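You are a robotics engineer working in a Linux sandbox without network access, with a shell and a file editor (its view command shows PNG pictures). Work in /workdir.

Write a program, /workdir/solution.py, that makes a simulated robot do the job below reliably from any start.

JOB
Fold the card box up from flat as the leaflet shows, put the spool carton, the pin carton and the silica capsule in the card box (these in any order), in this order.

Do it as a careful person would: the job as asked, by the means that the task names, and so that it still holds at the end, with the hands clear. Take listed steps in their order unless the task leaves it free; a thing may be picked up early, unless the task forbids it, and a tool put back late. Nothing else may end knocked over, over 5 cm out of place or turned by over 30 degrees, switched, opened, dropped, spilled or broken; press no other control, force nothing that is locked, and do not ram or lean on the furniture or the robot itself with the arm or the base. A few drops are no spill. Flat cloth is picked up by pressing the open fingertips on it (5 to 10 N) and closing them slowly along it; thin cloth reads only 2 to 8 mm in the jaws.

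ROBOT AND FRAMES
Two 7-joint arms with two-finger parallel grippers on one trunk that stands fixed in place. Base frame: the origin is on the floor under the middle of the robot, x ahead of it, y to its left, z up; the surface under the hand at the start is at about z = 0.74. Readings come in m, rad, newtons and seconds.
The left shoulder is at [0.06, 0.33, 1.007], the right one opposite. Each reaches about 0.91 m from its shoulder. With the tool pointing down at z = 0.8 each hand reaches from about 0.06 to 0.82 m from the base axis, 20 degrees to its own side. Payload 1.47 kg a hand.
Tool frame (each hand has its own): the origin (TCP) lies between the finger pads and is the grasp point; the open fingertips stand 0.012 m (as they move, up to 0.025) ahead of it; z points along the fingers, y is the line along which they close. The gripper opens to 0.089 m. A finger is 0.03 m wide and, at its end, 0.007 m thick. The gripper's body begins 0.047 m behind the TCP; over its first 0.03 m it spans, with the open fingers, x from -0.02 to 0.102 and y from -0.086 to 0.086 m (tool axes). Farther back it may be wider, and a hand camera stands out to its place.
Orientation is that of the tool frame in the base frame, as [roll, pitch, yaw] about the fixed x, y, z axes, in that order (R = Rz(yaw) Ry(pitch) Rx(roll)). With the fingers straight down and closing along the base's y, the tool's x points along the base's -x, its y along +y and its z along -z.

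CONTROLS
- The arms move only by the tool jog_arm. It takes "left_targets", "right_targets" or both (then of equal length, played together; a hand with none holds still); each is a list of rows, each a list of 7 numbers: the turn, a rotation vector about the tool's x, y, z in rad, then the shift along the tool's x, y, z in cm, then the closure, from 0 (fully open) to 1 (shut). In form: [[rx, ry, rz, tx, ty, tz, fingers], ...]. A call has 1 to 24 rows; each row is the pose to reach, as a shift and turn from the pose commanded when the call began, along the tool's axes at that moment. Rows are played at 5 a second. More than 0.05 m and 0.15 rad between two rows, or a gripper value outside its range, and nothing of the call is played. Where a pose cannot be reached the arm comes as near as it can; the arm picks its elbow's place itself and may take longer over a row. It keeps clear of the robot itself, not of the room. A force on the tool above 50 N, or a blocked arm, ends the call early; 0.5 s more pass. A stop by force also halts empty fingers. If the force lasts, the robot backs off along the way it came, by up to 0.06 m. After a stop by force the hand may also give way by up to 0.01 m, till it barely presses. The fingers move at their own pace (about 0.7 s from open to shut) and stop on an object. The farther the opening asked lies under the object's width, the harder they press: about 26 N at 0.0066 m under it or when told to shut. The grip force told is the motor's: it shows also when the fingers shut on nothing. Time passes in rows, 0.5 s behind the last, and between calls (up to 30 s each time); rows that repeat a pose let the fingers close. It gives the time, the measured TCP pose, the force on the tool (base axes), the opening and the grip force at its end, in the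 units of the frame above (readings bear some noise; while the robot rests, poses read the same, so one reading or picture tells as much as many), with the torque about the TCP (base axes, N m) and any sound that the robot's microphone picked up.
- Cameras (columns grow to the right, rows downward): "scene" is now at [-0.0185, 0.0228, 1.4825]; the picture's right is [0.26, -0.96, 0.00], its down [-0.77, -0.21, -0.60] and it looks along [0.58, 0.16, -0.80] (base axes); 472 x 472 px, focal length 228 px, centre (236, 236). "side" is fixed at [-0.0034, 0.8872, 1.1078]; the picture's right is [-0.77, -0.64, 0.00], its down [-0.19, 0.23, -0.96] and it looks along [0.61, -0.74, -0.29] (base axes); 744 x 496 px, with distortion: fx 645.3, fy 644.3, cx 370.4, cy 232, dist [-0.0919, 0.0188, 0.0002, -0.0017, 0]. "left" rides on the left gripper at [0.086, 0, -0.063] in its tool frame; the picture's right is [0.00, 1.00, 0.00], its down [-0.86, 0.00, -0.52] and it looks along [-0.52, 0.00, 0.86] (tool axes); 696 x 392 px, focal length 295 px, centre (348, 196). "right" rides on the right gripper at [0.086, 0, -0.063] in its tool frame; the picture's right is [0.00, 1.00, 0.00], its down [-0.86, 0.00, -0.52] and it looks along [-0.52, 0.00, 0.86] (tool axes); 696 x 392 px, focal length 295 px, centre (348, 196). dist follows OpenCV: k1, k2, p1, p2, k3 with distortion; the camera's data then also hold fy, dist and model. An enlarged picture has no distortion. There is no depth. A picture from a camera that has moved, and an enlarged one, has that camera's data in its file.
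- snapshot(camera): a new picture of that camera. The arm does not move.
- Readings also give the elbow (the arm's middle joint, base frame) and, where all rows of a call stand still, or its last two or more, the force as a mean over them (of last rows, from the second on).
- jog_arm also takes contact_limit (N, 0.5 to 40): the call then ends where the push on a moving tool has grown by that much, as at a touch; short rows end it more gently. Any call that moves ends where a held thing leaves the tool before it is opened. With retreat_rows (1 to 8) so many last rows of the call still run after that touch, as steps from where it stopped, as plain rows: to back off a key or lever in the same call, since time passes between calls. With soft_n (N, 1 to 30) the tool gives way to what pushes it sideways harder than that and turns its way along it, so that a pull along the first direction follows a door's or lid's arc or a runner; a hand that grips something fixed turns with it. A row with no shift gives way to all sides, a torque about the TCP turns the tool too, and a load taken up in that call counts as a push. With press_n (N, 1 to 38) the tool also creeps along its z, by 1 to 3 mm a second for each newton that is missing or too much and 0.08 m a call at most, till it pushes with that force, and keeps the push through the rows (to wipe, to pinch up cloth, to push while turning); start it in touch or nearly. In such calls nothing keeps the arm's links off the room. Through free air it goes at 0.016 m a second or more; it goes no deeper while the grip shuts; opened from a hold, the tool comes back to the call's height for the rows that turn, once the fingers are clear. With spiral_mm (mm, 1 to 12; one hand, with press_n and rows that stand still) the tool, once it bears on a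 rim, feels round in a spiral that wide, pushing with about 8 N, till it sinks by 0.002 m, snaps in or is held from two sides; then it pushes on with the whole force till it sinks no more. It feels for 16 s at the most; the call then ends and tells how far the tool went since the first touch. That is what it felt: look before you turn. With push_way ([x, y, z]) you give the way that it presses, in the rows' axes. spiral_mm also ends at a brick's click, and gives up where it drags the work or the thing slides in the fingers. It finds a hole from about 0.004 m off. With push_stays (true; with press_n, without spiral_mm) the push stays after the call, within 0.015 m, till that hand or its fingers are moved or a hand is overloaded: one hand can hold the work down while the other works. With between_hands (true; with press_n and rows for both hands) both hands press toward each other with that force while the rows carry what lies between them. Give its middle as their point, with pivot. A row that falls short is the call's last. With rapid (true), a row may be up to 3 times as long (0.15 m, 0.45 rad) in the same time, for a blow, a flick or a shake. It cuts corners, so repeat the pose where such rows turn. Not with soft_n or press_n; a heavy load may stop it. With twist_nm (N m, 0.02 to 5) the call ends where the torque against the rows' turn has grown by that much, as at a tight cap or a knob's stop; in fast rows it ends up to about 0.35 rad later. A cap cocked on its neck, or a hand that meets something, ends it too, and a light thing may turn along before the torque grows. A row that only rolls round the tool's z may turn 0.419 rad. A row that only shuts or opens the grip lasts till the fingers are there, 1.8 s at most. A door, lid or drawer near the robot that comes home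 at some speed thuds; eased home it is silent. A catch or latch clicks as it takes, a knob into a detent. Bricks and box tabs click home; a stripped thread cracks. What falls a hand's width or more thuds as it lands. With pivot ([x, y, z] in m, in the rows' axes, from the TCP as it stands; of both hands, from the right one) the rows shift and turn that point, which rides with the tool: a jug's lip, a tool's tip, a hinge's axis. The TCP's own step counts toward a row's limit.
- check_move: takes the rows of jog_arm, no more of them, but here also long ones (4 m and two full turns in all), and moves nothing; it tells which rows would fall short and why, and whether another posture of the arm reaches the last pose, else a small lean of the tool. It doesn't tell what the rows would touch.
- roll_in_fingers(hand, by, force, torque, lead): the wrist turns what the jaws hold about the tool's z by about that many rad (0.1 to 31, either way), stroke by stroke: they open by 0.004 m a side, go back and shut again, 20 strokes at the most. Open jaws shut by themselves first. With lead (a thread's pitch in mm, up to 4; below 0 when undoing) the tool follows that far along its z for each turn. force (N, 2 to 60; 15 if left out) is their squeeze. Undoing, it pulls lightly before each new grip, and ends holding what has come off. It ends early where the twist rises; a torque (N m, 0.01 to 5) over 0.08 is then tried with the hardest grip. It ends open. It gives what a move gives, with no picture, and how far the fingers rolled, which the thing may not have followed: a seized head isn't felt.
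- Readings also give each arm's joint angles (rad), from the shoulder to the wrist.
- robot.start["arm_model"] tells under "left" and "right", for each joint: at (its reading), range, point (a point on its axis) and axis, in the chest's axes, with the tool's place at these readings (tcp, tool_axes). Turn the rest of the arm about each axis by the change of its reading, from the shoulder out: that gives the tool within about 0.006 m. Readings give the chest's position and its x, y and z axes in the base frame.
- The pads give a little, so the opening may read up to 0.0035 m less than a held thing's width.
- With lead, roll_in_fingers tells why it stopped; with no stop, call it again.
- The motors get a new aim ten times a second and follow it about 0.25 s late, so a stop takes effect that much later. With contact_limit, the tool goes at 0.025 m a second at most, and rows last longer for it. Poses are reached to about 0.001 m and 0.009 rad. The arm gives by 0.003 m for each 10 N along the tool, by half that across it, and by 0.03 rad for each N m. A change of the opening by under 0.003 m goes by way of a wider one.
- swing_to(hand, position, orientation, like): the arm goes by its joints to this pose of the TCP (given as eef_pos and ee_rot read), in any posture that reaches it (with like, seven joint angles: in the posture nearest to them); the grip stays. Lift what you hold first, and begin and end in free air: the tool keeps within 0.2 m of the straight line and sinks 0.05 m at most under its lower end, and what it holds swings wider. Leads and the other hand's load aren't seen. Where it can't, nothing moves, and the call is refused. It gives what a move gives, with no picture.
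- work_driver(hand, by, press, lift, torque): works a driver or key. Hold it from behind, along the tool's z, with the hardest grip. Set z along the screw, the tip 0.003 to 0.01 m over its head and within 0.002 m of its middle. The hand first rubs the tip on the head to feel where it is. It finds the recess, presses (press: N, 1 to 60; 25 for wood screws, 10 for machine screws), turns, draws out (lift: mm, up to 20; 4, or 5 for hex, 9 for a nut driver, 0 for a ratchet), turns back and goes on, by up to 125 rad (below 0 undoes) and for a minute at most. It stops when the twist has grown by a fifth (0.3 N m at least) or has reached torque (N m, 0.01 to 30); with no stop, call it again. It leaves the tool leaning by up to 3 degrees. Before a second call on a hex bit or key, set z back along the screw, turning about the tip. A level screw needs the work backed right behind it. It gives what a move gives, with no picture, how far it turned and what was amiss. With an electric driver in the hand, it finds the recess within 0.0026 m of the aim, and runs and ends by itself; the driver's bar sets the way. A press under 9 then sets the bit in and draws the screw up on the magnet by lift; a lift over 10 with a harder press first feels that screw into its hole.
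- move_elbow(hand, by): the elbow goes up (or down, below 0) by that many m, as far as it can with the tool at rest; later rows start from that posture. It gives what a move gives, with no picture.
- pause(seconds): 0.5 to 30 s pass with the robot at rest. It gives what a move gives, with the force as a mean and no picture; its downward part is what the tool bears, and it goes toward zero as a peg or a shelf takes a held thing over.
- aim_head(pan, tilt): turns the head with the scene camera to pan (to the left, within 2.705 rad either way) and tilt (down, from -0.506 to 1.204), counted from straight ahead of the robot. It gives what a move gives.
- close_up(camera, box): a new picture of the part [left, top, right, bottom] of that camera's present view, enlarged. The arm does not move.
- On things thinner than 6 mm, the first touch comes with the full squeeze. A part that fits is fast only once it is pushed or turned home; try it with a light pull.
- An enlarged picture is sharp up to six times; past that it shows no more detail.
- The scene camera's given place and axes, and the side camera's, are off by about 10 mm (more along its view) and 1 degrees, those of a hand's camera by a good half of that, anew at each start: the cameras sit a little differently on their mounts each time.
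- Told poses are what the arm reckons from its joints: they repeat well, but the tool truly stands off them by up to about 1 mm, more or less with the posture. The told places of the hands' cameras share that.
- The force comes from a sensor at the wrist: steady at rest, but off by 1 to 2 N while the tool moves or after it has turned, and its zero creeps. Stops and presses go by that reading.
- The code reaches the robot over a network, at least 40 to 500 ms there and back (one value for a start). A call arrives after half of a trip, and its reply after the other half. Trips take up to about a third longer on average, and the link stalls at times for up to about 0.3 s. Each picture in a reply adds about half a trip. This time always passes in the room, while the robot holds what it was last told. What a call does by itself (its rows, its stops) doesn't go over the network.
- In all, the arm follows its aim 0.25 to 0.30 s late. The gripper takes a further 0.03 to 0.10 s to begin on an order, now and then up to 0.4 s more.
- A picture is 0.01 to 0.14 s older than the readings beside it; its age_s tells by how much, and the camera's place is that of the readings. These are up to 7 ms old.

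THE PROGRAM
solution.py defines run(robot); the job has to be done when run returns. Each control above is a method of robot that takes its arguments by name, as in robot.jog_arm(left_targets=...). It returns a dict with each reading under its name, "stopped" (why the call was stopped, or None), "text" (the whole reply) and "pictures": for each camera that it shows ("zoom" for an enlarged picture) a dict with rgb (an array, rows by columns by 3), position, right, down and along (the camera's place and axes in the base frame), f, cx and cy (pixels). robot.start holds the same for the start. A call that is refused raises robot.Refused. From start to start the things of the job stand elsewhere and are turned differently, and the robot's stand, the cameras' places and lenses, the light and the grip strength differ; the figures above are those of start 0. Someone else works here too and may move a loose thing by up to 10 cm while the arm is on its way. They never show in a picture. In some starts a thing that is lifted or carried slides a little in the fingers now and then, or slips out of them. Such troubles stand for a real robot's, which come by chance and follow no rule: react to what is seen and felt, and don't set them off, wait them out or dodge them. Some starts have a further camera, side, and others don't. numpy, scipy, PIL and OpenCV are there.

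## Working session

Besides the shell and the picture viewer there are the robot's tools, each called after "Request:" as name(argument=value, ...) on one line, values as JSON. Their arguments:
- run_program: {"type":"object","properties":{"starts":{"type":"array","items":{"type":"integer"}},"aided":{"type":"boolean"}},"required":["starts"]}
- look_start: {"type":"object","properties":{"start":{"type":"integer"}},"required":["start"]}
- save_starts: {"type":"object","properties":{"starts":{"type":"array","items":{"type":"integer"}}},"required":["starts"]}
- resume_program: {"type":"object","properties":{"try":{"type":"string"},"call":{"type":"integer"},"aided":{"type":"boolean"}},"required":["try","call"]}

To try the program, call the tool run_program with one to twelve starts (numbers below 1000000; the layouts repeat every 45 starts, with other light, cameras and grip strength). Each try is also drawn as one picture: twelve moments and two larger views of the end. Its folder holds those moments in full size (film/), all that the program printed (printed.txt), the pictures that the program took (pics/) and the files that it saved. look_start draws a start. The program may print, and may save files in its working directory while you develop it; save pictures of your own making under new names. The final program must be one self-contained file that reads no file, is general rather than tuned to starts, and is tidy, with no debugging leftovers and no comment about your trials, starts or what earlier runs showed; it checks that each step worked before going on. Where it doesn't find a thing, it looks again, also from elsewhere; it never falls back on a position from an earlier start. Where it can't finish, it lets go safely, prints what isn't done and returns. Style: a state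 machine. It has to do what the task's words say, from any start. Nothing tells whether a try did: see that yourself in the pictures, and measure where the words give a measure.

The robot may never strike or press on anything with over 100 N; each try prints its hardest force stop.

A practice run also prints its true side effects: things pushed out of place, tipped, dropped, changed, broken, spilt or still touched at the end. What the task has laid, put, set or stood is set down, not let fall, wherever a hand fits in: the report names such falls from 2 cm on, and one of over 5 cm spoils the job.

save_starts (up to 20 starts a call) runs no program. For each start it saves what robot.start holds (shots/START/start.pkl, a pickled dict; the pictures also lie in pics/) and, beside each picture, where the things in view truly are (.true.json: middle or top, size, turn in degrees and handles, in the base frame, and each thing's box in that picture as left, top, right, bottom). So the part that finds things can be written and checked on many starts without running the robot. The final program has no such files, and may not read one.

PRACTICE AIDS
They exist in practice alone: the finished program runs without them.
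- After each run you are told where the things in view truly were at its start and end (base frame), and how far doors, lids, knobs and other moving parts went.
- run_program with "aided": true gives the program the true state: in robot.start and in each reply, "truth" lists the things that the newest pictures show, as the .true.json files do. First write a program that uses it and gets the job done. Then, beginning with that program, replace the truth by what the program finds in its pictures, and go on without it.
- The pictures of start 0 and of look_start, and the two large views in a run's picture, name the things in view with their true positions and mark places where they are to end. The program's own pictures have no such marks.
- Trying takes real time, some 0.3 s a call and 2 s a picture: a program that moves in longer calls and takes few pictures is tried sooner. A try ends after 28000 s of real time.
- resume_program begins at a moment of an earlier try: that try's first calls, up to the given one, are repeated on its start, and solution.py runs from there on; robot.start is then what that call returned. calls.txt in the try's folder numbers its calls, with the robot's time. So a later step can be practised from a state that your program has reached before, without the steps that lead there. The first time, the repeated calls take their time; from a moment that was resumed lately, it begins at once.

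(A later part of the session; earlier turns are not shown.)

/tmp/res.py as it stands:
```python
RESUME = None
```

```bash
cd /workdir && ls && wc dev/main.py && cat b.sh && cat dev/wrap.py
```

```text
__pycache__
b.sh
dev
last.sh
mk.sh
pics
runs
shots
solution.py
start0
 1207  6796 59316 dev/main.py
#!/bin/bash
# b.sh [RUN CALL [extra.py]] : dev build (optionally resuming the state entered at CALL);  b.sh final : plain copy
cd /workdir
if [ "$1" = final ]; then cp dev/main.py solution.py; exit; fi
python3 - "$1" "$2" > /tmp/res.py <<'P'
import sys,pickle,zlib,base64,glob
r=None
if sys.argv[1] and sys.argv[1]!='-':
    f=open(glob.glob(f'runs/{sys.argv[1]}*')[0]+'/states.pkl','rb')
    while True:
        x=pickle.load(f)
        if x[0]==int(sys.argv[2]): r=base64.b64encode(zlib.compress(pickle.dumps(x))).decode(); break
print('RESUME =',repr(r))
P
cat dev/main.py /tmp/res.py dev/wrap.py $3 > solution.py; python3 -m py_compile solution.py

# ======================= dev wrapper =======================
import pickle as _pk, time as _tm, traceback as _tb
np.set_printoptions(precision=4,suppress=True,linewidth=200)
_L=open('log.txt','w')
def log(*a): _print(*a,file=_L); _L.flush()
_print=print
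def print(*a): log('PRINT',*a); _print(*a)
_T={}; _SEEN=set(); _N=[0]; _PICS=[]; _NOW=[0]
class _Rob:
    def __init__(s,r):
        s._r=r; s.Refused=r.Refused; s.start=dict(r.start); s._note(r.start)
    def _note(s,r):
        tr=r.get('truth') or []
        if tr: _SEEN.clear()
        for t in tr: _T[t['name']]=t; _SEEN.add(t['name'])
        _NOW[0]=r.get('time',_NOW[0])
    def __getattr__(s,n):
        f=getattr(s._r,n)
        def g(**k):
            try: r=f(**k)
            except s.Refused as e:
                log('   REFUSED',n,str(e)[:300],k if n=='swing_to' else ''); raise
            _N[0]+=1; s._note(r)
            ex=[l for l in r['text'].split('\n') if l and not l.startswith(('left_','right_','chest','head','time')) and 'joints allow' not in l]
            if ex and n not in('snapshot','close_up'): log(f'   ![{_N[0]}]',n,[e.replace('the force on the tool changed by as much as was asked; the commanded pose now lies on the row\'s line, as far along as the tool got','touch')[:230] for e in ex])
            if n in('jog_arm','swing_to','pause'):
                _C.write(f"{_N[0]} {_NOW[0]:.1f} {n} {[x for x in k if 'targets' not in x] if n=='jog_arm' else ''} "+' | '.join(f"{h[0]} {np.round(r[h+'_eef_pos'],4)} F{np.round(r[h+'_wrist_force'],1)} w{r[h+'_grip_width']:.4f} q{np.round(r[h+'_joint angles'],1)}" for h in SIDE if n=='pause' or h+'_targets' in k or k.get('hand')==h)+'\n'); _C.flush()
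            return r
        return g
_C=open('moves.txt','w')
def truebox(yaw0=0):
    if 'card box' not in _T: return None
    b=_T['card box']; yaw=np.radians(b['yaw']); e=np.array([np.cos(yaw),np.sin(yaw)]); n=np.array([-e[1],e[0]]); c=np.array(b['centre'][:2])
    A=[[1,0,0],[0,1,0],[0,0,0.057]]; y=[0,0,0]
    for k,(a,d) in {'left outer wall':(-.1083,0),'right outer wall':(.1083,0),'front wall':(0,-.0666),'back wall':(0,.0666)}.items():
        if 'card box '+k in _SEEN:
            r=a*e+d*n; y+=list(_T['card box '+k]['pivot'][:2]-c-r); A+=[[1,0,-r[1]],[0,1,r[0]]]
    x=np.linalg.lstsq(np.array(A),np.array(y),rcond=None)[0]
    Y=np.degrees(yaw+x[2])+90; f=1
    if abs(wrap(Y-yaw0))>90: Y+=180; f=-1
    V={'x':c[0]+x[0],'y':c[1]+x[1],'yaw':wrap(Y)}; g=lambda n:_T.get('card box '+n,{}).get('now',0)
    for w,k in(('front',-f),('back',f)):
        V['wall',k]=g(w+' wall')
        for d,s in(('left',f),('right',-f)):
            V['ear',s,k]=g(f'{d} {w} ear'); V['outer',s]=g(d+' outer wall'); V['top',s]=g(d+' wall top'); V['inner',s]=g(d+' inner wall')
    return Box(V)
def _nm(n): return n[0][0].upper()+(('r','','l')[n[1]+1] if n[0]!='wall' else '')+(('f','','b')[n[-1]+1] if n[0] in('wall','ear') else '')
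def show(box,tag=''):
    t=truebox(box['yaw'])
    s=f"  [{_N[0]}] {tag} ({box['x']:.3f},{box['y']:.3f},{box['yaw']:.1f})"
    if t: s+=f" err({(box['x']-t['x'])*1e3:.1f},{(box['y']-t['y'])*1e3:.1f},{box['yaw']-t['yaw']:.1f})"
    log(s,' '.join(f"{_nm(n)}={box[n]:.0f}"+(f"/{t[n]:.0f}" if t else '') for n in CREASES if abs(box[n])>3 or t and abs(t[n])>3))
_vi=View.__init__
def _v(s,camera,picture):
    _vi(s,camera,picture); s.n=_N[0]; t=truebox()
    d={k:picture[k] for k in('position','right','down','along','f','cx','cy')}
    d['png']=cv2.imencode('.png',np.asarray(picture['rgb']))[1]
    d.update(n=_N[0],cam=[k for k,c in _J[0].cameras.items() if c is camera][0],error=camera.error.copy(),colour=camera.table_colour.copy(),true=t and t.values,T={k:v for k,v in _T.items() if not k.startswith('card box ')},state=_S[0],box=_J[0].box and _J[0].box.values,hands={h:(m.place,m.axes,m.width) for h in SIDE for m in [_J[0].hands.measured(h)]})
    _pk.dump(d,_P); _P.flush()
View.__init__=_v; _P=open('views.pkl','wb'); _J=[None]; _S=['']; _MF=[]
_mf=misfit
def misfit(b,v):
    m=_mf(b,v); _MF.append(round(m*1e4,1)); return m
_ob=Job.observe
def _o(s,*v,**k):
    _MF.clear(); t=_tm.process_time()
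    try: return _ob(s,*v,**k)
    finally: show(s.box,f'obs {[float(m) for m in _MF]} {_tm.process_time()-t:.1f}s')
Job.observe=_o
_fi=find_item
def find_item(name,view,*a,**k):
    it=_fi(name,view,*a,**k); t=_T.get(name)
    log(f'  [{view.n}] item',name,None if it is None else f'{it.foot[:2]} {wrap(it.yaw,180):.0f}',f"err {np.round((it.foot[:2]-t['centre'][:2])*1e3,1)} {wrap(it.yaw-t['yaw']-90,180)*(name!=CAPSULE):.0f} z{t['centre'][2]} tilt {t['tilt']}" if t and it else t and (t['centre'],t['tilt']) or '')
    return it
def _state(n):
    f=getattr(Job,n)
    def g(s):
        _S[0]=n; log(f'[{_N[0]}] t={_NOW[0]:.0f} STATE {n} clicks {s.hands.clicks}')
        _pk.dump((_N[0],n,_dump(s)),_K); _K.flush()
        r=f(s)
        if n=='survey': show(s.box,f'survey {[float(m) for m in _MF]}'); log('  table',s.table.front,s.table.right,'spot',s.spot['y'],*[f'{k} {c.error}' for k,c in s.cameras.items()])
        return r
    setattr(Job,n,g)
_K=open('states.pkl','wb')
_CL={c.__name__:c for c in(Box,Item,Table,Camera,Pose,View)}
def _enc(o):
    if type(o).__name__ in _CL: return ('OBJ',type(o).__name__,_enc({k:(np.zeros(v.shape,bool) if k=='card' else v) for k,v in o.__dict__.items() if not(isinstance(o,View) and k in('light','tint','table'))}))
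    if type(o) is dict: return {k:_enc(v) for k,v in o.items()}
    return o
def _dec(o):
    if type(o) is tuple and len(o)==3 and isinstance(o[0],str) and o[0]=='OBJ':
        x=object.__new__(_CL[o[1]]); x.__dict__.update(_dec(o[2])); return x
    if type(o) is dict: return {k:_dec(v) for k,v in o.items()}
    return o
def _dump(s): return _enc({'job':{k:v for k,v in s.__dict__.items() if k not in('robot','hands')},'hands':{k:v for k,v in s.hands.__dict__.items() if k not in('robot','reply','arms')},'model':{k:s.robot.start[k] for k in('arm_model','chest position')}})
for _n in Job.TRIES: _state(_n)
def run(robot):
    r=_Rob(robot); t0=_tm.time()
    if RESUME:
        import zlib,base64
        _N[0],st,d=_pk.loads(zlib.decompress(base64.b64decode(RESUME))); d=_dec(d)
        r.start=dict(r.pause(seconds=0.5)); r.start.update(d['model'])
    j=_J[0]=Job(r)
    if RESUME: j.__dict__.update(d['job']); j.hands.__dict__.update(d['hands']); j.tries[st]-=1; j.survey=lambda:st; j.tries['survey']=0
    try: EXPERIMENT(j) if 'EXPERIMENT' in globals() else j.run()
    except Exception: log(_tb.format_exc()); _print('CRASH')
    log('END',_N[0],_NOW[0],'real',round(_tm.time()-t0))
    if j.box: show(j.box,'end')
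```

```bash
cd /workdir && sed -n 1,620p dev/main.py
```

```text
"""Folds the card box up from flat and puts the two cartons and the capsule into it.

The flat blank is slid over the table's front edge so that a finger gets under a long
wall. Lengths are in metres and angles in degrees. In the box's own frame u runs along
its length to the robot's left, v away from the robot and z up from the table.
"""
import re
from collections import Counter

import cv2
import numpy as np
from scipy.optimize import least_squares
from scipy.spatial.transform import Rotation

TABLE_Z = 0.74
AHEAD, LEFT, UP = np.eye(3)
SIDE = {"left": 1, "right": -1}
OTHER = {"left": "right", "right": "left"}
FRONT, BACK = -1, 1

OPEN = 0.0888                       # widest opening of a gripper
FINGER = 0.015                      # half the width of a finger
CLEAR = 0.17                        # height from which a hand may swing over the work

CARD = 0.0032                       # thickness of the card
WALL, WALL_EDGE = 0.0666, 0.1298    # creases and edges of the blank, from its middle
EAR, EAR_TIP = 0.1049, 0.1678
OUTER, TOP, INNER, INNER_EDGE = 0.1083, 0.1713, 0.1781, 0.2403
RIM = TOP - OUTER + CARD            # height of the folded box

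CAPSULE = "silica capsule"
ITEMS = {                           # length, width, height; tint; place along u in the box
    "spool carton": {"size": (0.108, 0.032, 0.032), "tint": (-0.37, 0.64), "place": 0.047},
    "pin carton": {"size": (0.080, 0.032, 0.032), "tint": (-0.55, -0.33), "place": -0.047},
    CAPSULE: {"size": (0.040, 0.040, 0.034), "tint": (0.63, -0.82), "place": 0.0},
}
CAP_HEIGHT = 0.010


class Setback(Exception):
    """A step did not go as planned."""


# ---------------------------------------------------------------- geometry

def cos(angle):
    return np.cos(np.radians(angle))


def sin(angle):
    return np.sin(np.radians(angle))


def unit(vector):
    return np.asarray(vector, float) / np.linalg.norm(vector)


def level(angle):
    """The level direction with this bearing."""
    return AHEAD * cos(angle) + LEFT * sin(angle)


def bearing(vector):
    return np.degrees(np.arctan2(vector[1], vector[0]))


def wrap(angle, period=360):
    return (angle + period / 2) % period - period / 2


def span(start, end, step):
    return np.linspace(start, end, 2 + int(abs(end - start) / step))


def rotation(axis, angle):
    return Rotation.from_rotvec(unit(axis) * np.radians(angle)).as_matrix()


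def tool_axes(fingers, camera):
    """Tool orientation with the fingers along one direction and the camera toward another."""
    z = unit(fingers)
    x = unit(camera - z * (camera @ z))
    return np.column_stack([x, np.cross(z, x), z])


def beyond(local, half_length, half_width):
    """How far points lie outside a rectangle round their origin."""
    return np.linalg.norm(np.maximum(np.abs(local[..., :2]) - [half_length, half_width], 0), axis=-1)


class Pose:
    """Place and axes of a tool, with the opening of its fingers."""

    def __init__(self, place, axes, width):
        self.place, self.axes, self.width = np.asarray(place, float), axes, width

    @classmethod
    def of_tips(cls, point, axes, width=0.0, corner=0):
        """The pose with the fingertips' middle (or their corner on the +x or -x side) at a point."""
        ahead = np.sqrt(0.055 ** 2 - (width / 2 - 0.0089) ** 2) - 0.030
        return cls(point - axes @ [corner * FINGER, 0, ahead], axes, width)

    def shifted(self, by):
        return Pose(self.place + by, self.axes, self.width)

    def raised(self, by):
        return self.shifted(UP * by)

    def opened(self, width):
        return Pose(self.place, self.axes, width)

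    def turned(self, pivot, axis, angle):
        turn = rotation(axis, angle)
        return Pose(pivot + turn @ (self.place - pivot), turn @ self.axes, self.width)

    def turn_to(self, other):
        return Rotation.from_matrix(self.axes.T @ other.axes).as_rotvec()

    def toward(self, other, part):
        return Pose(self.place + (other.place - self.place) * part,
                    self.axes @ Rotation.from_rotvec(self.turn_to(other) * part).as_matrix(),
                    self.width + (other.width - self.width) * part)


# ---------------------------------------------------------------- the box and the items

class Panel:
    """A flat piece of the blank, hinged to its parent by a crease."""

    def __init__(self, corners, parent=None, outward=None, crease=0.0):
        self.parent, self.outward, self.crease = parent, outward, crease
        corners = np.column_stack([corners, np.zeros(len(corners))])
        faces = np.array([-UP, UP])[:, None] * CARD / 2
        self.solid = (corners + faces).reshape(-1, 3)
        points, tangents = [], []
        for start, end in zip(corners, np.roll(corners, -1, axis=0)):
            count = max(1, round(np.linalg.norm(end - start) / 0.008))
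            points += [start + (end - start) * (i + 0.5) / count for i in range(count)]
            tangents += [unit(end - start) * 0.001] * count
        points = np.array(points)
        # For each point of the edge: lower face, upper face, a step along the edge, the panel's middle.
        self.edge = np.stack([*(points + faces), points + faces[0] + tangents,
                              np.broadcast_to(corners.mean(0), points.shape)], axis=1)


def make_panels():
    def strip(start, end, half):
        return np.array([(start, -half), (end, -half), (end, half), (start, half)])

    panels = {"floor": Panel(strip(-OUTER, OUTER, WALL))}
    ear = np.array([(EAR, 0.070), (0.164, 0.070), (EAR_TIP, 0.074), (EAR_TIP, 0.1125),
                    (0.1435, 0.125), (EAR, 0.128)])
    for wall in (FRONT, BACK):
        panels["wall", wall] = Panel(strip(WALL, WALL_EDGE, EAR)[:, ::-1] * wall, "floor", (0, wall, 0), WALL)
    for end in SIDE.values():
        out = (end, 0, 0)
        for wall in (FRONT, BACK):
            panels["ear", end, wall] = Panel(ear * [end, wall], ("wall", wall), out, EAR)
        panels["outer", end] = Panel(strip(OUTER, TOP, 0.0682) * end, "floor", out, OUTER)
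        panels["top", end] = Panel(strip(TOP, INNER, 0.064) * end, ("outer", end), out, TOP)
        panels["inner", end] = Panel(strip(INNER, INNER_EDGE, 0.0613) * end, ("top", end), out, INNER)
    return panels


PANELS = make_panels()
CREASES = [name for name, panel in PANELS.items() if panel.parent]


class Box:
    """Where the box lies ("x", "y", "yaw") and how far each crease is folded."""

    def __init__(self, values):
        self.values = {**dict.fromkeys(CREASES, 0.0), **values}
        self.centre = np.array([self["x"], self["y"], TABLE_Z])
        self.u, self.v = level(self["yaw"] + 90), level(self["yaw"])
        self.axes = np.column_stack([self.u, self.v, UP])

    def __getitem__(self, name):
        return self.values[name]

    def but(self, changes):
        return Box({**self.values, **changes})

    def toward(self, other, part):
        return self.but({key: self[key] + (other[key] - self[key]) * part for key in ("x", "y", "yaw")})

    def facing_robot(self):
        """The same box, named so that its front wall is the one nearer to the robot."""
        if abs(wrap(self["yaw"])) <= 90:
            return self.but({"yaw": wrap(self["yaw"])})
        swapped = {(name[0], *(-sign for sign in name[1:])): self[name] for name in CREASES}
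        return self.but({**swapped, "yaw": wrap(self["yaw"], 180)})

    def point(self, u, v, z):
        return self.centre + self.axes @ [u, v, z]

    def local(self, points):
        return (points - self.centre) @ self.axes

    def folded(self, part):
        """The "solid" or the "edge" points of every panel, in the base frame."""
        frames = {"floor": (self.axes, self.point(0, 0, CARD / 2))}
        for name in CREASES:
            panel, angle = PANELS[name], self[name]
            out = np.array(panel.outward)
            lift = np.outer(UP, out) - np.outer(out, UP)
            fold = np.eye(3) + sin(angle) * lift + (1 - cos(angle)) * lift @ lift
            axes, origin = frames[panel.parent]
            frames[name] = (axes @ fold, origin + axes @ (out - fold @ out) * panel.crease)
        return [getattr(PANELS[name], part) @ axes.T + origin for name, (axes, origin) in frames.items()]


class Item:
    """A thing to pack: the middle of its underside and the bearing of its length."""

    def __init__(self, name, foot, yaw):
        self.name, self.foot, self.yaw = name, np.asarray(foot, float), yaw
        self.length, self.width, self.height = ITEMS[name]["size"]
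        self.axes = rotation(UP, yaw)

    def solid(self, coloured=False):
        """Its corners; with coloured, only those of the part that bears its tint."""
        if self.name == CAPSULE:
            plan = [level(angle) * self.width / 2 for angle in range(0, 360, 15)]
        else:
            plan = [self.axes @ [a * self.length / 2, b * self.width / 2, 0] for a in (-1, 0, 1) for b in (-1, 1)]
        low = self.height - CAP_HEIGHT if coloured and self.name == CAPSULE else 0
        return np.array([self.foot + corner + UP * z for corner in plan for z in (low, self.height)])

    def distance(self, points):
        return beyond((points - self.foot) @ self.axes, self.length / 2, self.width / 2)


# ---------------------------------------------------------------- pictures

def sample(image, pixels):
    """The image's values at these (column, row) places; 0 outside it."""
    grid = (pixels.reshape(len(pixels), -1, 2) - 0.5).astype(np.float32)
    return cv2.remap(image.astype(np.float32), grid, None, cv2.INTER_LINEAR).reshape(pixels.shape[:-1])


def disc(radius):
    return cv2.getStructuringElement(cv2.MORPH_ELLIPSE, (2 * max(1, round(radius)) + 1,) * 2)


class Camera:
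    """What has been learnt about a camera: how it is off its told place, and the table's colour in it."""

    def __init__(self, turn, shift):
        self.spread = np.repeat([turn, shift], 3)
        self.error = np.zeros(6)
        self.table_colour = np.array([-0.16, -0.16])


class View:
    """A picture, with its pixels sorted by their tint: log red and log blue over green, less the table's."""

    def __init__(self, camera, picture):
        self.camera = camera
        self.place = np.array(picture["position"], float)
        self.axes = np.column_stack([picture["right"], picture["down"], picture["along"]])
        self.focal, self.centre = picture["f"], np.array([picture["cx"], picture["cy"]])
        logs = np.log(cv2.GaussianBlur(np.asarray(picture["rgb"], np.float32), (0, 0), 0.8) + 4)
        self.light = logs.mean(axis=2)
        colour = logs[..., ::2] - logs[..., 1:2]
        for reach in (0.16, 0.08, 0.04):
            near = np.linalg.norm(colour - camera.table_colour, axis=2) < reach
            if near.mean() > 0.08:
                camera.table_colour = np.median(colour[near], axis=0)
        self.tint = colour - camera.table_colour
        warmth = self.tint[..., 0] - self.tint[..., 1]
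        self.card = np.clip(warmth / 0.46, 0, 1) * (warmth < 0.95)
        self.table = np.linalg.norm(self.tint, axis=2) < 0.09

    def true_frame(self):
        error = self.camera.error
        return self.place + self.axes @ error[3:], self.axes @ Rotation.from_rotvec(error[:3]).as_matrix()

    def project(self, points):
        place, axes = self.true_frame()
        local = (points - place) @ axes
        return self.centre + self.focal * local[..., :2] / np.maximum(local[..., 2:], 0.01)

    def ground(self, pixels, height=0.0):
        """Where the rays through these pixels meet a level plane over the table."""
        place, axes = self.true_frame()
        rays = np.column_stack([(pixels - self.centre) / self.focal, np.ones(len(pixels))]) @ axes.T
        return place + rays * ((TABLE_Z + height - place[2]) / np.minimum(rays[:, 2:], -0.01))

    def scale(self, point):
        """Pixels per metre at a point."""
        return self.focal / np.linalg.norm(point - self.place)

    def silhouette(self, solids):
        mask = np.zeros(self.light.shape, np.uint8)
        pixels = np.round((self.project(np.concatenate(solids)) - 0.5) * 16).astype(np.int32)
        for corners in np.split(pixels, np.cumsum([len(solid) for solid in solids])[:-1]):
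            cv2.fillConvexPoly(mask, cv2.convexHull(corners), 1, shift=4)
        return mask


def search_box(box, views, creases):
    """Moves the box, and folds these creases, to where it covers most card and least else."""
    gains = [(np.where(view.card > 0.5, 1, np.where(view.table, -1, -0.1))
              / view.scale(box.centre) ** 2).astype(np.float32) for view in views]
    expected = box

    def merit(trial):
        solids = trial.folded("solid")
        cover = sum(gain[view.silhouette(solids) > 0].sum() for view, gain in zip(views, gains))
        return cover - 3e-6 * sum(abs(trial[name] - expected[name]) for name in creases)

    for size in (4, 2, 1):
        steps = {"x": 0.004 * size, "y": 0.004 * size, "yaw": 1.5 * size}
        for _ in range(40):
            best = max([box] + [box.but({key: box[key] + sign * step})
                                for key, step in steps.items() for sign in (-1, 1)], key=merit)
            if best is box:
                break
            box = best
        for name in creases:
            box = max([box] + [box.but({name: angle}) for angle in range(-48, 110, 8)], key=merit)
    return box


def match_outline(box, view, reach):
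    """Pairs points of the box's outline with the card's border in a view.

    Gives their indices among the edge points, their outward normals and the border's pixels.
    """
    pixels = view.project(np.concatenate(box.folded("edge")))
    normals = (pixels[:, 2] - pixels[:, 0])[:, ::-1] * [1, -1]
    normals /= np.linalg.norm(normals, axis=1, keepdims=True) + 1e-9
    out = np.einsum("nfi,ni->nf", pixels[:, :2] - pixels[:, 3:], normals)
    sign = np.sign(out.sum(axis=1, keepdims=True))
    normals, faces = normals * sign, np.argmax(out * sign, axis=1)
    rows = np.arange(len(faces))
    start = pixels[rows, faces]
    size = int(reach * view.scale(box.centre)) + 5
    profile = sample(view.card, start[:, None] + normals[:, None] * np.arange(-size, size + 1)[:, None]) - 0.5
    last = np.clip(np.argmax(np.cumsum(profile, axis=1), axis=1), 2, 2 * size - 3)
    inside, outside = profile[rows, last], profile[rows, last + 1]
    border = start + normals * (last - size + inside / np.maximum(inside - outside, 1e-6))[:, None]
    good = ((inside > 0) & (outside <= 0) & (profile[rows, last - 2] - profile[rows, last + 3] > 0.5)
            & (sample(view.silhouette(box.folded("solid")), start + 2.5 * normals) < 0.1)
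            & np.all((border > 5) & (border < np.array(view.card.shape[::-1]) - 5), axis=1))
    return (rows[good], faces[good]), normals[good], border[good]


def fit_box(box, views, spreads, cameras=()):
    """Fits the box's outline to the views; also corrects the places of the cameras named."""
    spreads = {"x": 0.02, "y": 0.02, "yaw": 5.0, **spreads}
    start = np.concatenate([[box[key] for key in spreads], *(np.zeros(6) for _ in cameras)])
    spread = np.concatenate([list(spreads.values()), *(camera.spread for camera in cameras)])

    def apply(steps):
        values = start + steps * spread
        for camera, error in zip(cameras, values[len(spreads):].reshape(-1, 6)):
            camera.error = error
        return box.but(dict(zip(spreads, values)))

    def misses(steps):
        edges = np.concatenate(apply(steps).folded("edge"))
        gaps = np.concatenate([np.sum((view.project(edges[index]) - border) * normals, axis=1)
                               for view, (index, normals, border) in zip(views, matches)])
        return np.concatenate([np.sign(gaps) * soft * np.sqrt(np.log1p((gaps / soft) ** 2)), 2 * steps])

    steps = np.zeros(len(start))
    for reach in (0.03, 0.015) * bool(cameras) + (0.012, 0.006, 0.003):
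        matches = [match_outline(apply(steps), view, reach) for view in views]
        soft = reach * 400
        steps = least_squares(misses, steps, max_nfev=10).x
    return apply(steps)


def misfit(box, view):
    """The area in which a view gainsays the box: table where card should be, or its card elsewhere."""
    scale = view.scale(box.centre)
    drawn = view.silhouette(box.folded("solid"))
    card = cv2.morphologyEx((view.card > 0.5).astype(np.uint8), cv2.MORPH_OPEN, disc(0.002 * scale))
    labels = cv2.connectedComponents(card)[1]
    own = np.isin(labels, labels[(drawn & card) > 0])
    margin = disc(0.005 * scale)
    wrong = (own & (cv2.dilate(drawn, margin) == 0)) | (view.table & (cv2.erode(drawn, margin) > 0))
    return wrong.sum() / scale ** 2


def find_blank(view):
    """The flat blank in a view of the table, or None."""
    count, labels, stats, _ = cv2.connectedComponentsWithStats(
        cv2.morphologyEx((view.card > 0.5).astype(np.uint8), cv2.MORPH_OPEN, disc(1)))
    if count < 2:
        return None
    pixels = np.argwhere(labels == 1 + np.argmax(stats[1:, cv2.CC_STAT_AREA]))[:, ::-1] + 0.5
    points = view.ground(pixels)[:, :2]
    x, y = points.mean(axis=0)
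    across = np.linalg.eigh(np.cov(points.T))[1][:, 0]
    box = search_box(Box({"x": x, "y": y, "yaw": wrap(bearing(across), 180)}), [view], [])
    covered = view.card[view.silhouette(box.folded("solid")) > 0]
    return box if covered.size and covered.mean() > 0.6 else None


def find_item(name, view, height=0.0):
    """The item in a view, found by its tint and its outline, or None."""
    tint = np.array(ITEMS[name]["tint"])
    along = view.tint @ tint / (tint @ tint)
    across = np.linalg.norm(view.tint - along[..., None] * tint, axis=2)
    mask = (along > (0.55 if name == CAPSULE else 0.3)) & (across < 0.12 + 0.2 * along)
    mask = cv2.morphologyEx(mask.astype(np.uint8), cv2.MORPH_CLOSE, disc(3))
    directions = np.array([level(angle)[:2] for angle in range(0, 360, 10)]).T
    best, least = None, 0.004
    for contour in cv2.findContours(mask, cv2.RETR_EXTERNAL, cv2.CHAIN_APPROX_NONE)[0]:
        hull = cv2.convexHull(contour)
        middle = view.ground(contour[:, 0] + 0.5, height + 0.02).mean(axis=0)
        scale = view.scale(middle)
        if not 4e-4 < cv2.contourArea(hull) / scale ** 2 < 0.03:
            continue
        extent = ((hull[:, 0] + 0.5) @ directions).max(axis=0)

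        def placed(values):
            return Item(name, [values[0], values[1], TABLE_Z + height], values[2])

        def misses(values):
            return ((view.project(placed(values).solid(True)) @ directions).max(axis=0) - extent) / scale

        for yaw in (0, 60, 120):
            fit = least_squares(misses, [*middle[:2], yaw], x_scale=[0.01, 0.01, 10],
                                loss="soft_l1", f_scale=0.001, max_nfev=30)
            miss = np.sqrt(np.mean(fit.fun ** 2))
            if miss < least:
                best, least = placed(fit.x), miss
    return best


def front_edge(views):
    """How far ahead the table begins, as seen from above it; None if no view shows that."""
    xs = np.arange(0.15, 0.65, 0.001)
    lines = np.stack(np.broadcast_arrays(xs, np.arange(-0.3, 0.4, 0.01)[:, None], TABLE_Z), axis=-1)
    found = []
    for view in views:
        pixels = view.project(lines)
        for table, other in zip(sample(view.table, pixels), sample(~view.table & (view.card < 0.5), pixels)):
            first = np.argmin(np.cumsum(table - other))
            if (first > 15 and other[first - 15:first - 2].mean() > 0.9
                    and table[first + 3:first + 15].mean() > 0.9 and xs[first] < view.place[0]):
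                found.append(xs[first])
    return np.median(found) if len(found) >= 10 else None


class Table:
    """The table's front and right edges, and the room between the things that stay on it."""

    CELL = 0.005
    GRID = np.stack(np.broadcast_arrays(np.arange(0.2, 1.1, CELL)[:, None], np.arange(-0.75, 0.75, CELL), TABLE_Z),
                    axis=-1)

    def __init__(self, front, view, solids):
        pixels = view.project(self.GRID)
        bare = sample(view.table, pixels) > 0.5
        x, y = self.GRID[..., 0], self.GRID[..., 1]
        self.front = front
        self.right = y[0, np.argmax(bare.sum(axis=0) * self.CELL > 0.2)]
        loose = sample(cv2.dilate(view.silhouette(solids), disc(4)), pixels) > 0
        taken = (~bare & ~loose & (x > front + 0.02) & (y > self.right + 0.02)).astype(np.uint8)
        taken = cv2.morphologyEx(taken, cv2.MORPH_OPEN, disc(2))
        self.rooms = self.CELL * (cv2.distanceTransform(1 - taken, cv2.DIST_L2, 5)
                                  - cv2.distanceTransform(taken, cv2.DIST_L2, 5))

    def room(self, points):
        """Level distance from the nearest thing that stays; below 0 over such a thing."""
        cells = np.round((points - self.GRID[0, 0])[..., :2] / self.CELL).astype(int)
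        cells = np.clip(cells, 0, np.array(self.rooms.shape) - 1)
        return self.rooms[cells[..., 0], cells[..., 1]]


# ---------------------------------------------------------------- the arms

class Arm:
    """The joints of one arm, to choose a posture with the elbow up and the wrist unflipped."""

    def __init__(self, model, chest):
        self.zero, self.limits = np.array(model["at"]), np.array(model["range"])
        self.points, self.axes = np.array(model["point"]), np.array([unit(axis) for axis in model["axis"]])
        self.tcp = np.array(model["tcp"])
        self.tool = Rotation.from_matrix(np.array(model["tool_axes"]).T).as_matrix()
        self.chest = np.array(chest)
        self.shoulder = self.chest + self.points[1]

    def forward(self, angles):
        """The tool's pose and its Jacobian."""
        turns = Rotation.from_rotvec(self.axes * (angles - self.zero)[:, None]).as_matrix()
        turned, origin, points, axes = np.eye(3), self.chest, [], []
        for turn, point, axis in zip(turns, self.points, self.axes):
            points.append(origin + turned @ point)
            axes.append(turned @ axis)
            origin, turned = origin + turned @ (point - turn @ point), turned @ turn
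        pose = Pose(origin + turned @ self.tcp, turned @ self.tool, 0)
        return pose, np.hstack([np.cross(axes, pose.place - points), 0.3 * np.array(axes)]).T

    def posture(self, goal):
        options = []
        for roll in (-2.0, 0.0, 2.0):
            angles = np.array([0.5, 0, 0, 2.0, 0, 1.0, roll])
            for step in range(50):
                pose, jacobian = self.forward(angles)
                miss = np.concatenate([goal.place - pose.place, 0.3 * pose.axes @ pose.turn_to(goal)])
                inverse = jacobian.T @ np.linalg.inv(jacobian @ jacobian.T + 1e-4 * np.eye(6))
                change = inverse @ miss - (np.eye(7) - inverse @ jacobian)[:, 2] * 0.3 * angles[2] * (step < 40)
                angles = np.clip(angles + change * 0.3 / max(0.3, np.abs(change).max()), *self.limits.T)
            options.append((200 * np.linalg.norm(miss) + abs(angles[2]) + abs(angles[4]), angles.tolist()))
        return min(options)[1]


class Hands:
    """Moves the two tools through poses given in the base frame."""

    def __init__(self, robot):
        self.robot, self.reply = robot, robot.start
        self.arms = {hand: Arm(robot.start["arm_model"][hand], robot.start["chest position"]) for hand in SIDE}
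        self.aim = {hand: self.measured(hand) for hand in SIDE}
        self.holding = dict.fromkeys(SIDE)
        self.clicks = 0

    def note(self, reply):
        self.reply = reply
        self.clicks += sum(line.count("click") for line in reply["text"].splitlines() if line.startswith("heard"))

    def measured(self, hand):
        axes = Rotation.from_euler("xyz", self.reply[hand + "_ee_rot"]).as_matrix()
        return Pose(self.reply[hand + "_eef_pos"], axes, self.reply[hand + "_grip_width"])

    def reach(self, hand, points):
        """Level offset of points from this hand's shoulder."""
        return (points - self.arms[hand].shoulder) * [1, 1, 0]

    def rows(self, paths, step):
        """Cuts the paths into rows that are short enough, as {hand: pose} each."""
        rows, last = [], self.aim
        for index in range(max(map(len, paths.values()))):
            goal = {hand: path[min(index, len(path) - 1)] for hand, path in paths.items()}
            count = 1 + int(max(max(np.linalg.norm(pose.place - last[hand].place) / step,
                                    np.linalg.norm(last[hand].turn_to(pose)) / 0.14) for hand, pose in goal.items()))
            rows += [{hand: last[hand].toward(pose, (i + 1) / count) for hand, pose in goal.items()}
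                     for i in range(count)]
            last = goal
        return rows

    def go(self, paths, step=0.03, **manner):
        """Plays {hand: poses}. Tells whether a touch ended it; any other stop is a setback."""
        rows = self.rows(paths, step)
        while rows:
            played, targets = rows[:24], {}
            for hand in paths:
                base = self.aim[hand]
                targets[hand + "_targets"] = [
                    np.concatenate([base.turn_to(row[hand]), (row[hand].place - base.place) @ base.axes * 100,
                                    [np.clip(1 - row[hand].width / OPEN, 0, 1)]]).tolist() for row in played]
            self.note(self.robot.jog_arm(**targets, **manner))
            stopped, text = self.reply["stopped"], self.reply["text"]
            short = "out of reach" in text
            ended = re.search(r"stopped in row (\d+)", text)
            done = min(int(ended.group(1)), len(played)) if ended else len(played)
            for hand, pose in played[done - 1].items():
                unsure = stopped or short or "press_n" in manner
                self.aim[hand] = self.measured(hand).opened(pose.width) if unsure else pose
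            self.check_holds()
            if stopped and "as much as was asked" in text:
                return True
            if short or (stopped and "left the tool" not in text):
                raise Setback(f"an arm was held up ({stopped or 'out of reach'})")
            rows = rows[max(done, 1):]
        return False

    def check_holds(self):
        for hand, width in self.holding.items():
            if width and self.measured(hand).width < width / 2:
                self.holding[hand] = None
                raise Setback(f"the {hand} hand lost what it held")

    def wait(self, seconds):
        self.note(self.robot.pause(seconds=seconds))

    def grip(self, hand, width, slack):
        """Shuts the fingers and checks that they hold something of this width."""
        self.go({hand: [self.aim[hand].opened(0)] * 4})
        held = self.measured(hand).width
        if abs(held - width) > slack:
            raise Setback(f"the {hand} hand shut to {held * 1000:.0f} mm instead of {width * 1000:.0f} mm")
        self.holding[hand] = held

    def release(self, hand, width):
        self.holding[hand] = None
        self.go({hand: [self.aim[hand].opened(width)] * 3})

    def rise(self, hand):
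        """Takes the tool straight up, clear of the work."""
        missing = TABLE_Z + CLEAR - self.aim[hand].place[2]
        if missing > 0.005:
            self.go({hand: [self.aim[hand].raised(missing)]})

    def rest_pose(self, hand):
        return Pose([0.33, SIDE[hand] * 0.52, TABLE_Z + 0.24], tool_axes(-UP, AHEAD), self.aim[hand].width)

    def swing(self, hand, pose, bound_for=None):
        """Goes by the joints to a pose in free air, in the posture that suits where it is bound for next."""
        def direct(goal, like):
            self.note(self.robot.swing_to(hand=hand, position=goal.place.tolist(), like=self.arms[hand].posture(like),
                                          orientation=Rotation.from_matrix(goal.axes).as_euler("xyz").tolist()))
            stopped = self.reply["stopped"]
            self.aim[hand] = (self.measured(hand) if stopped else goal).opened(self.aim[hand].width)
            if stopped:
                raise Setback(f"the {hand} arm was held up ({stopped})")

        self.rise(hand)
        try:
            direct(pose, bound_for or pose)
        except self.robot.Refused:
            between = Pose([0.45, SIDE[hand] * 0.33, TABLE_Z + 0.3], tool_axes(-UP, AHEAD), 0)
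            direct(between, between)
            direct(pose, bound_for or pose)
```

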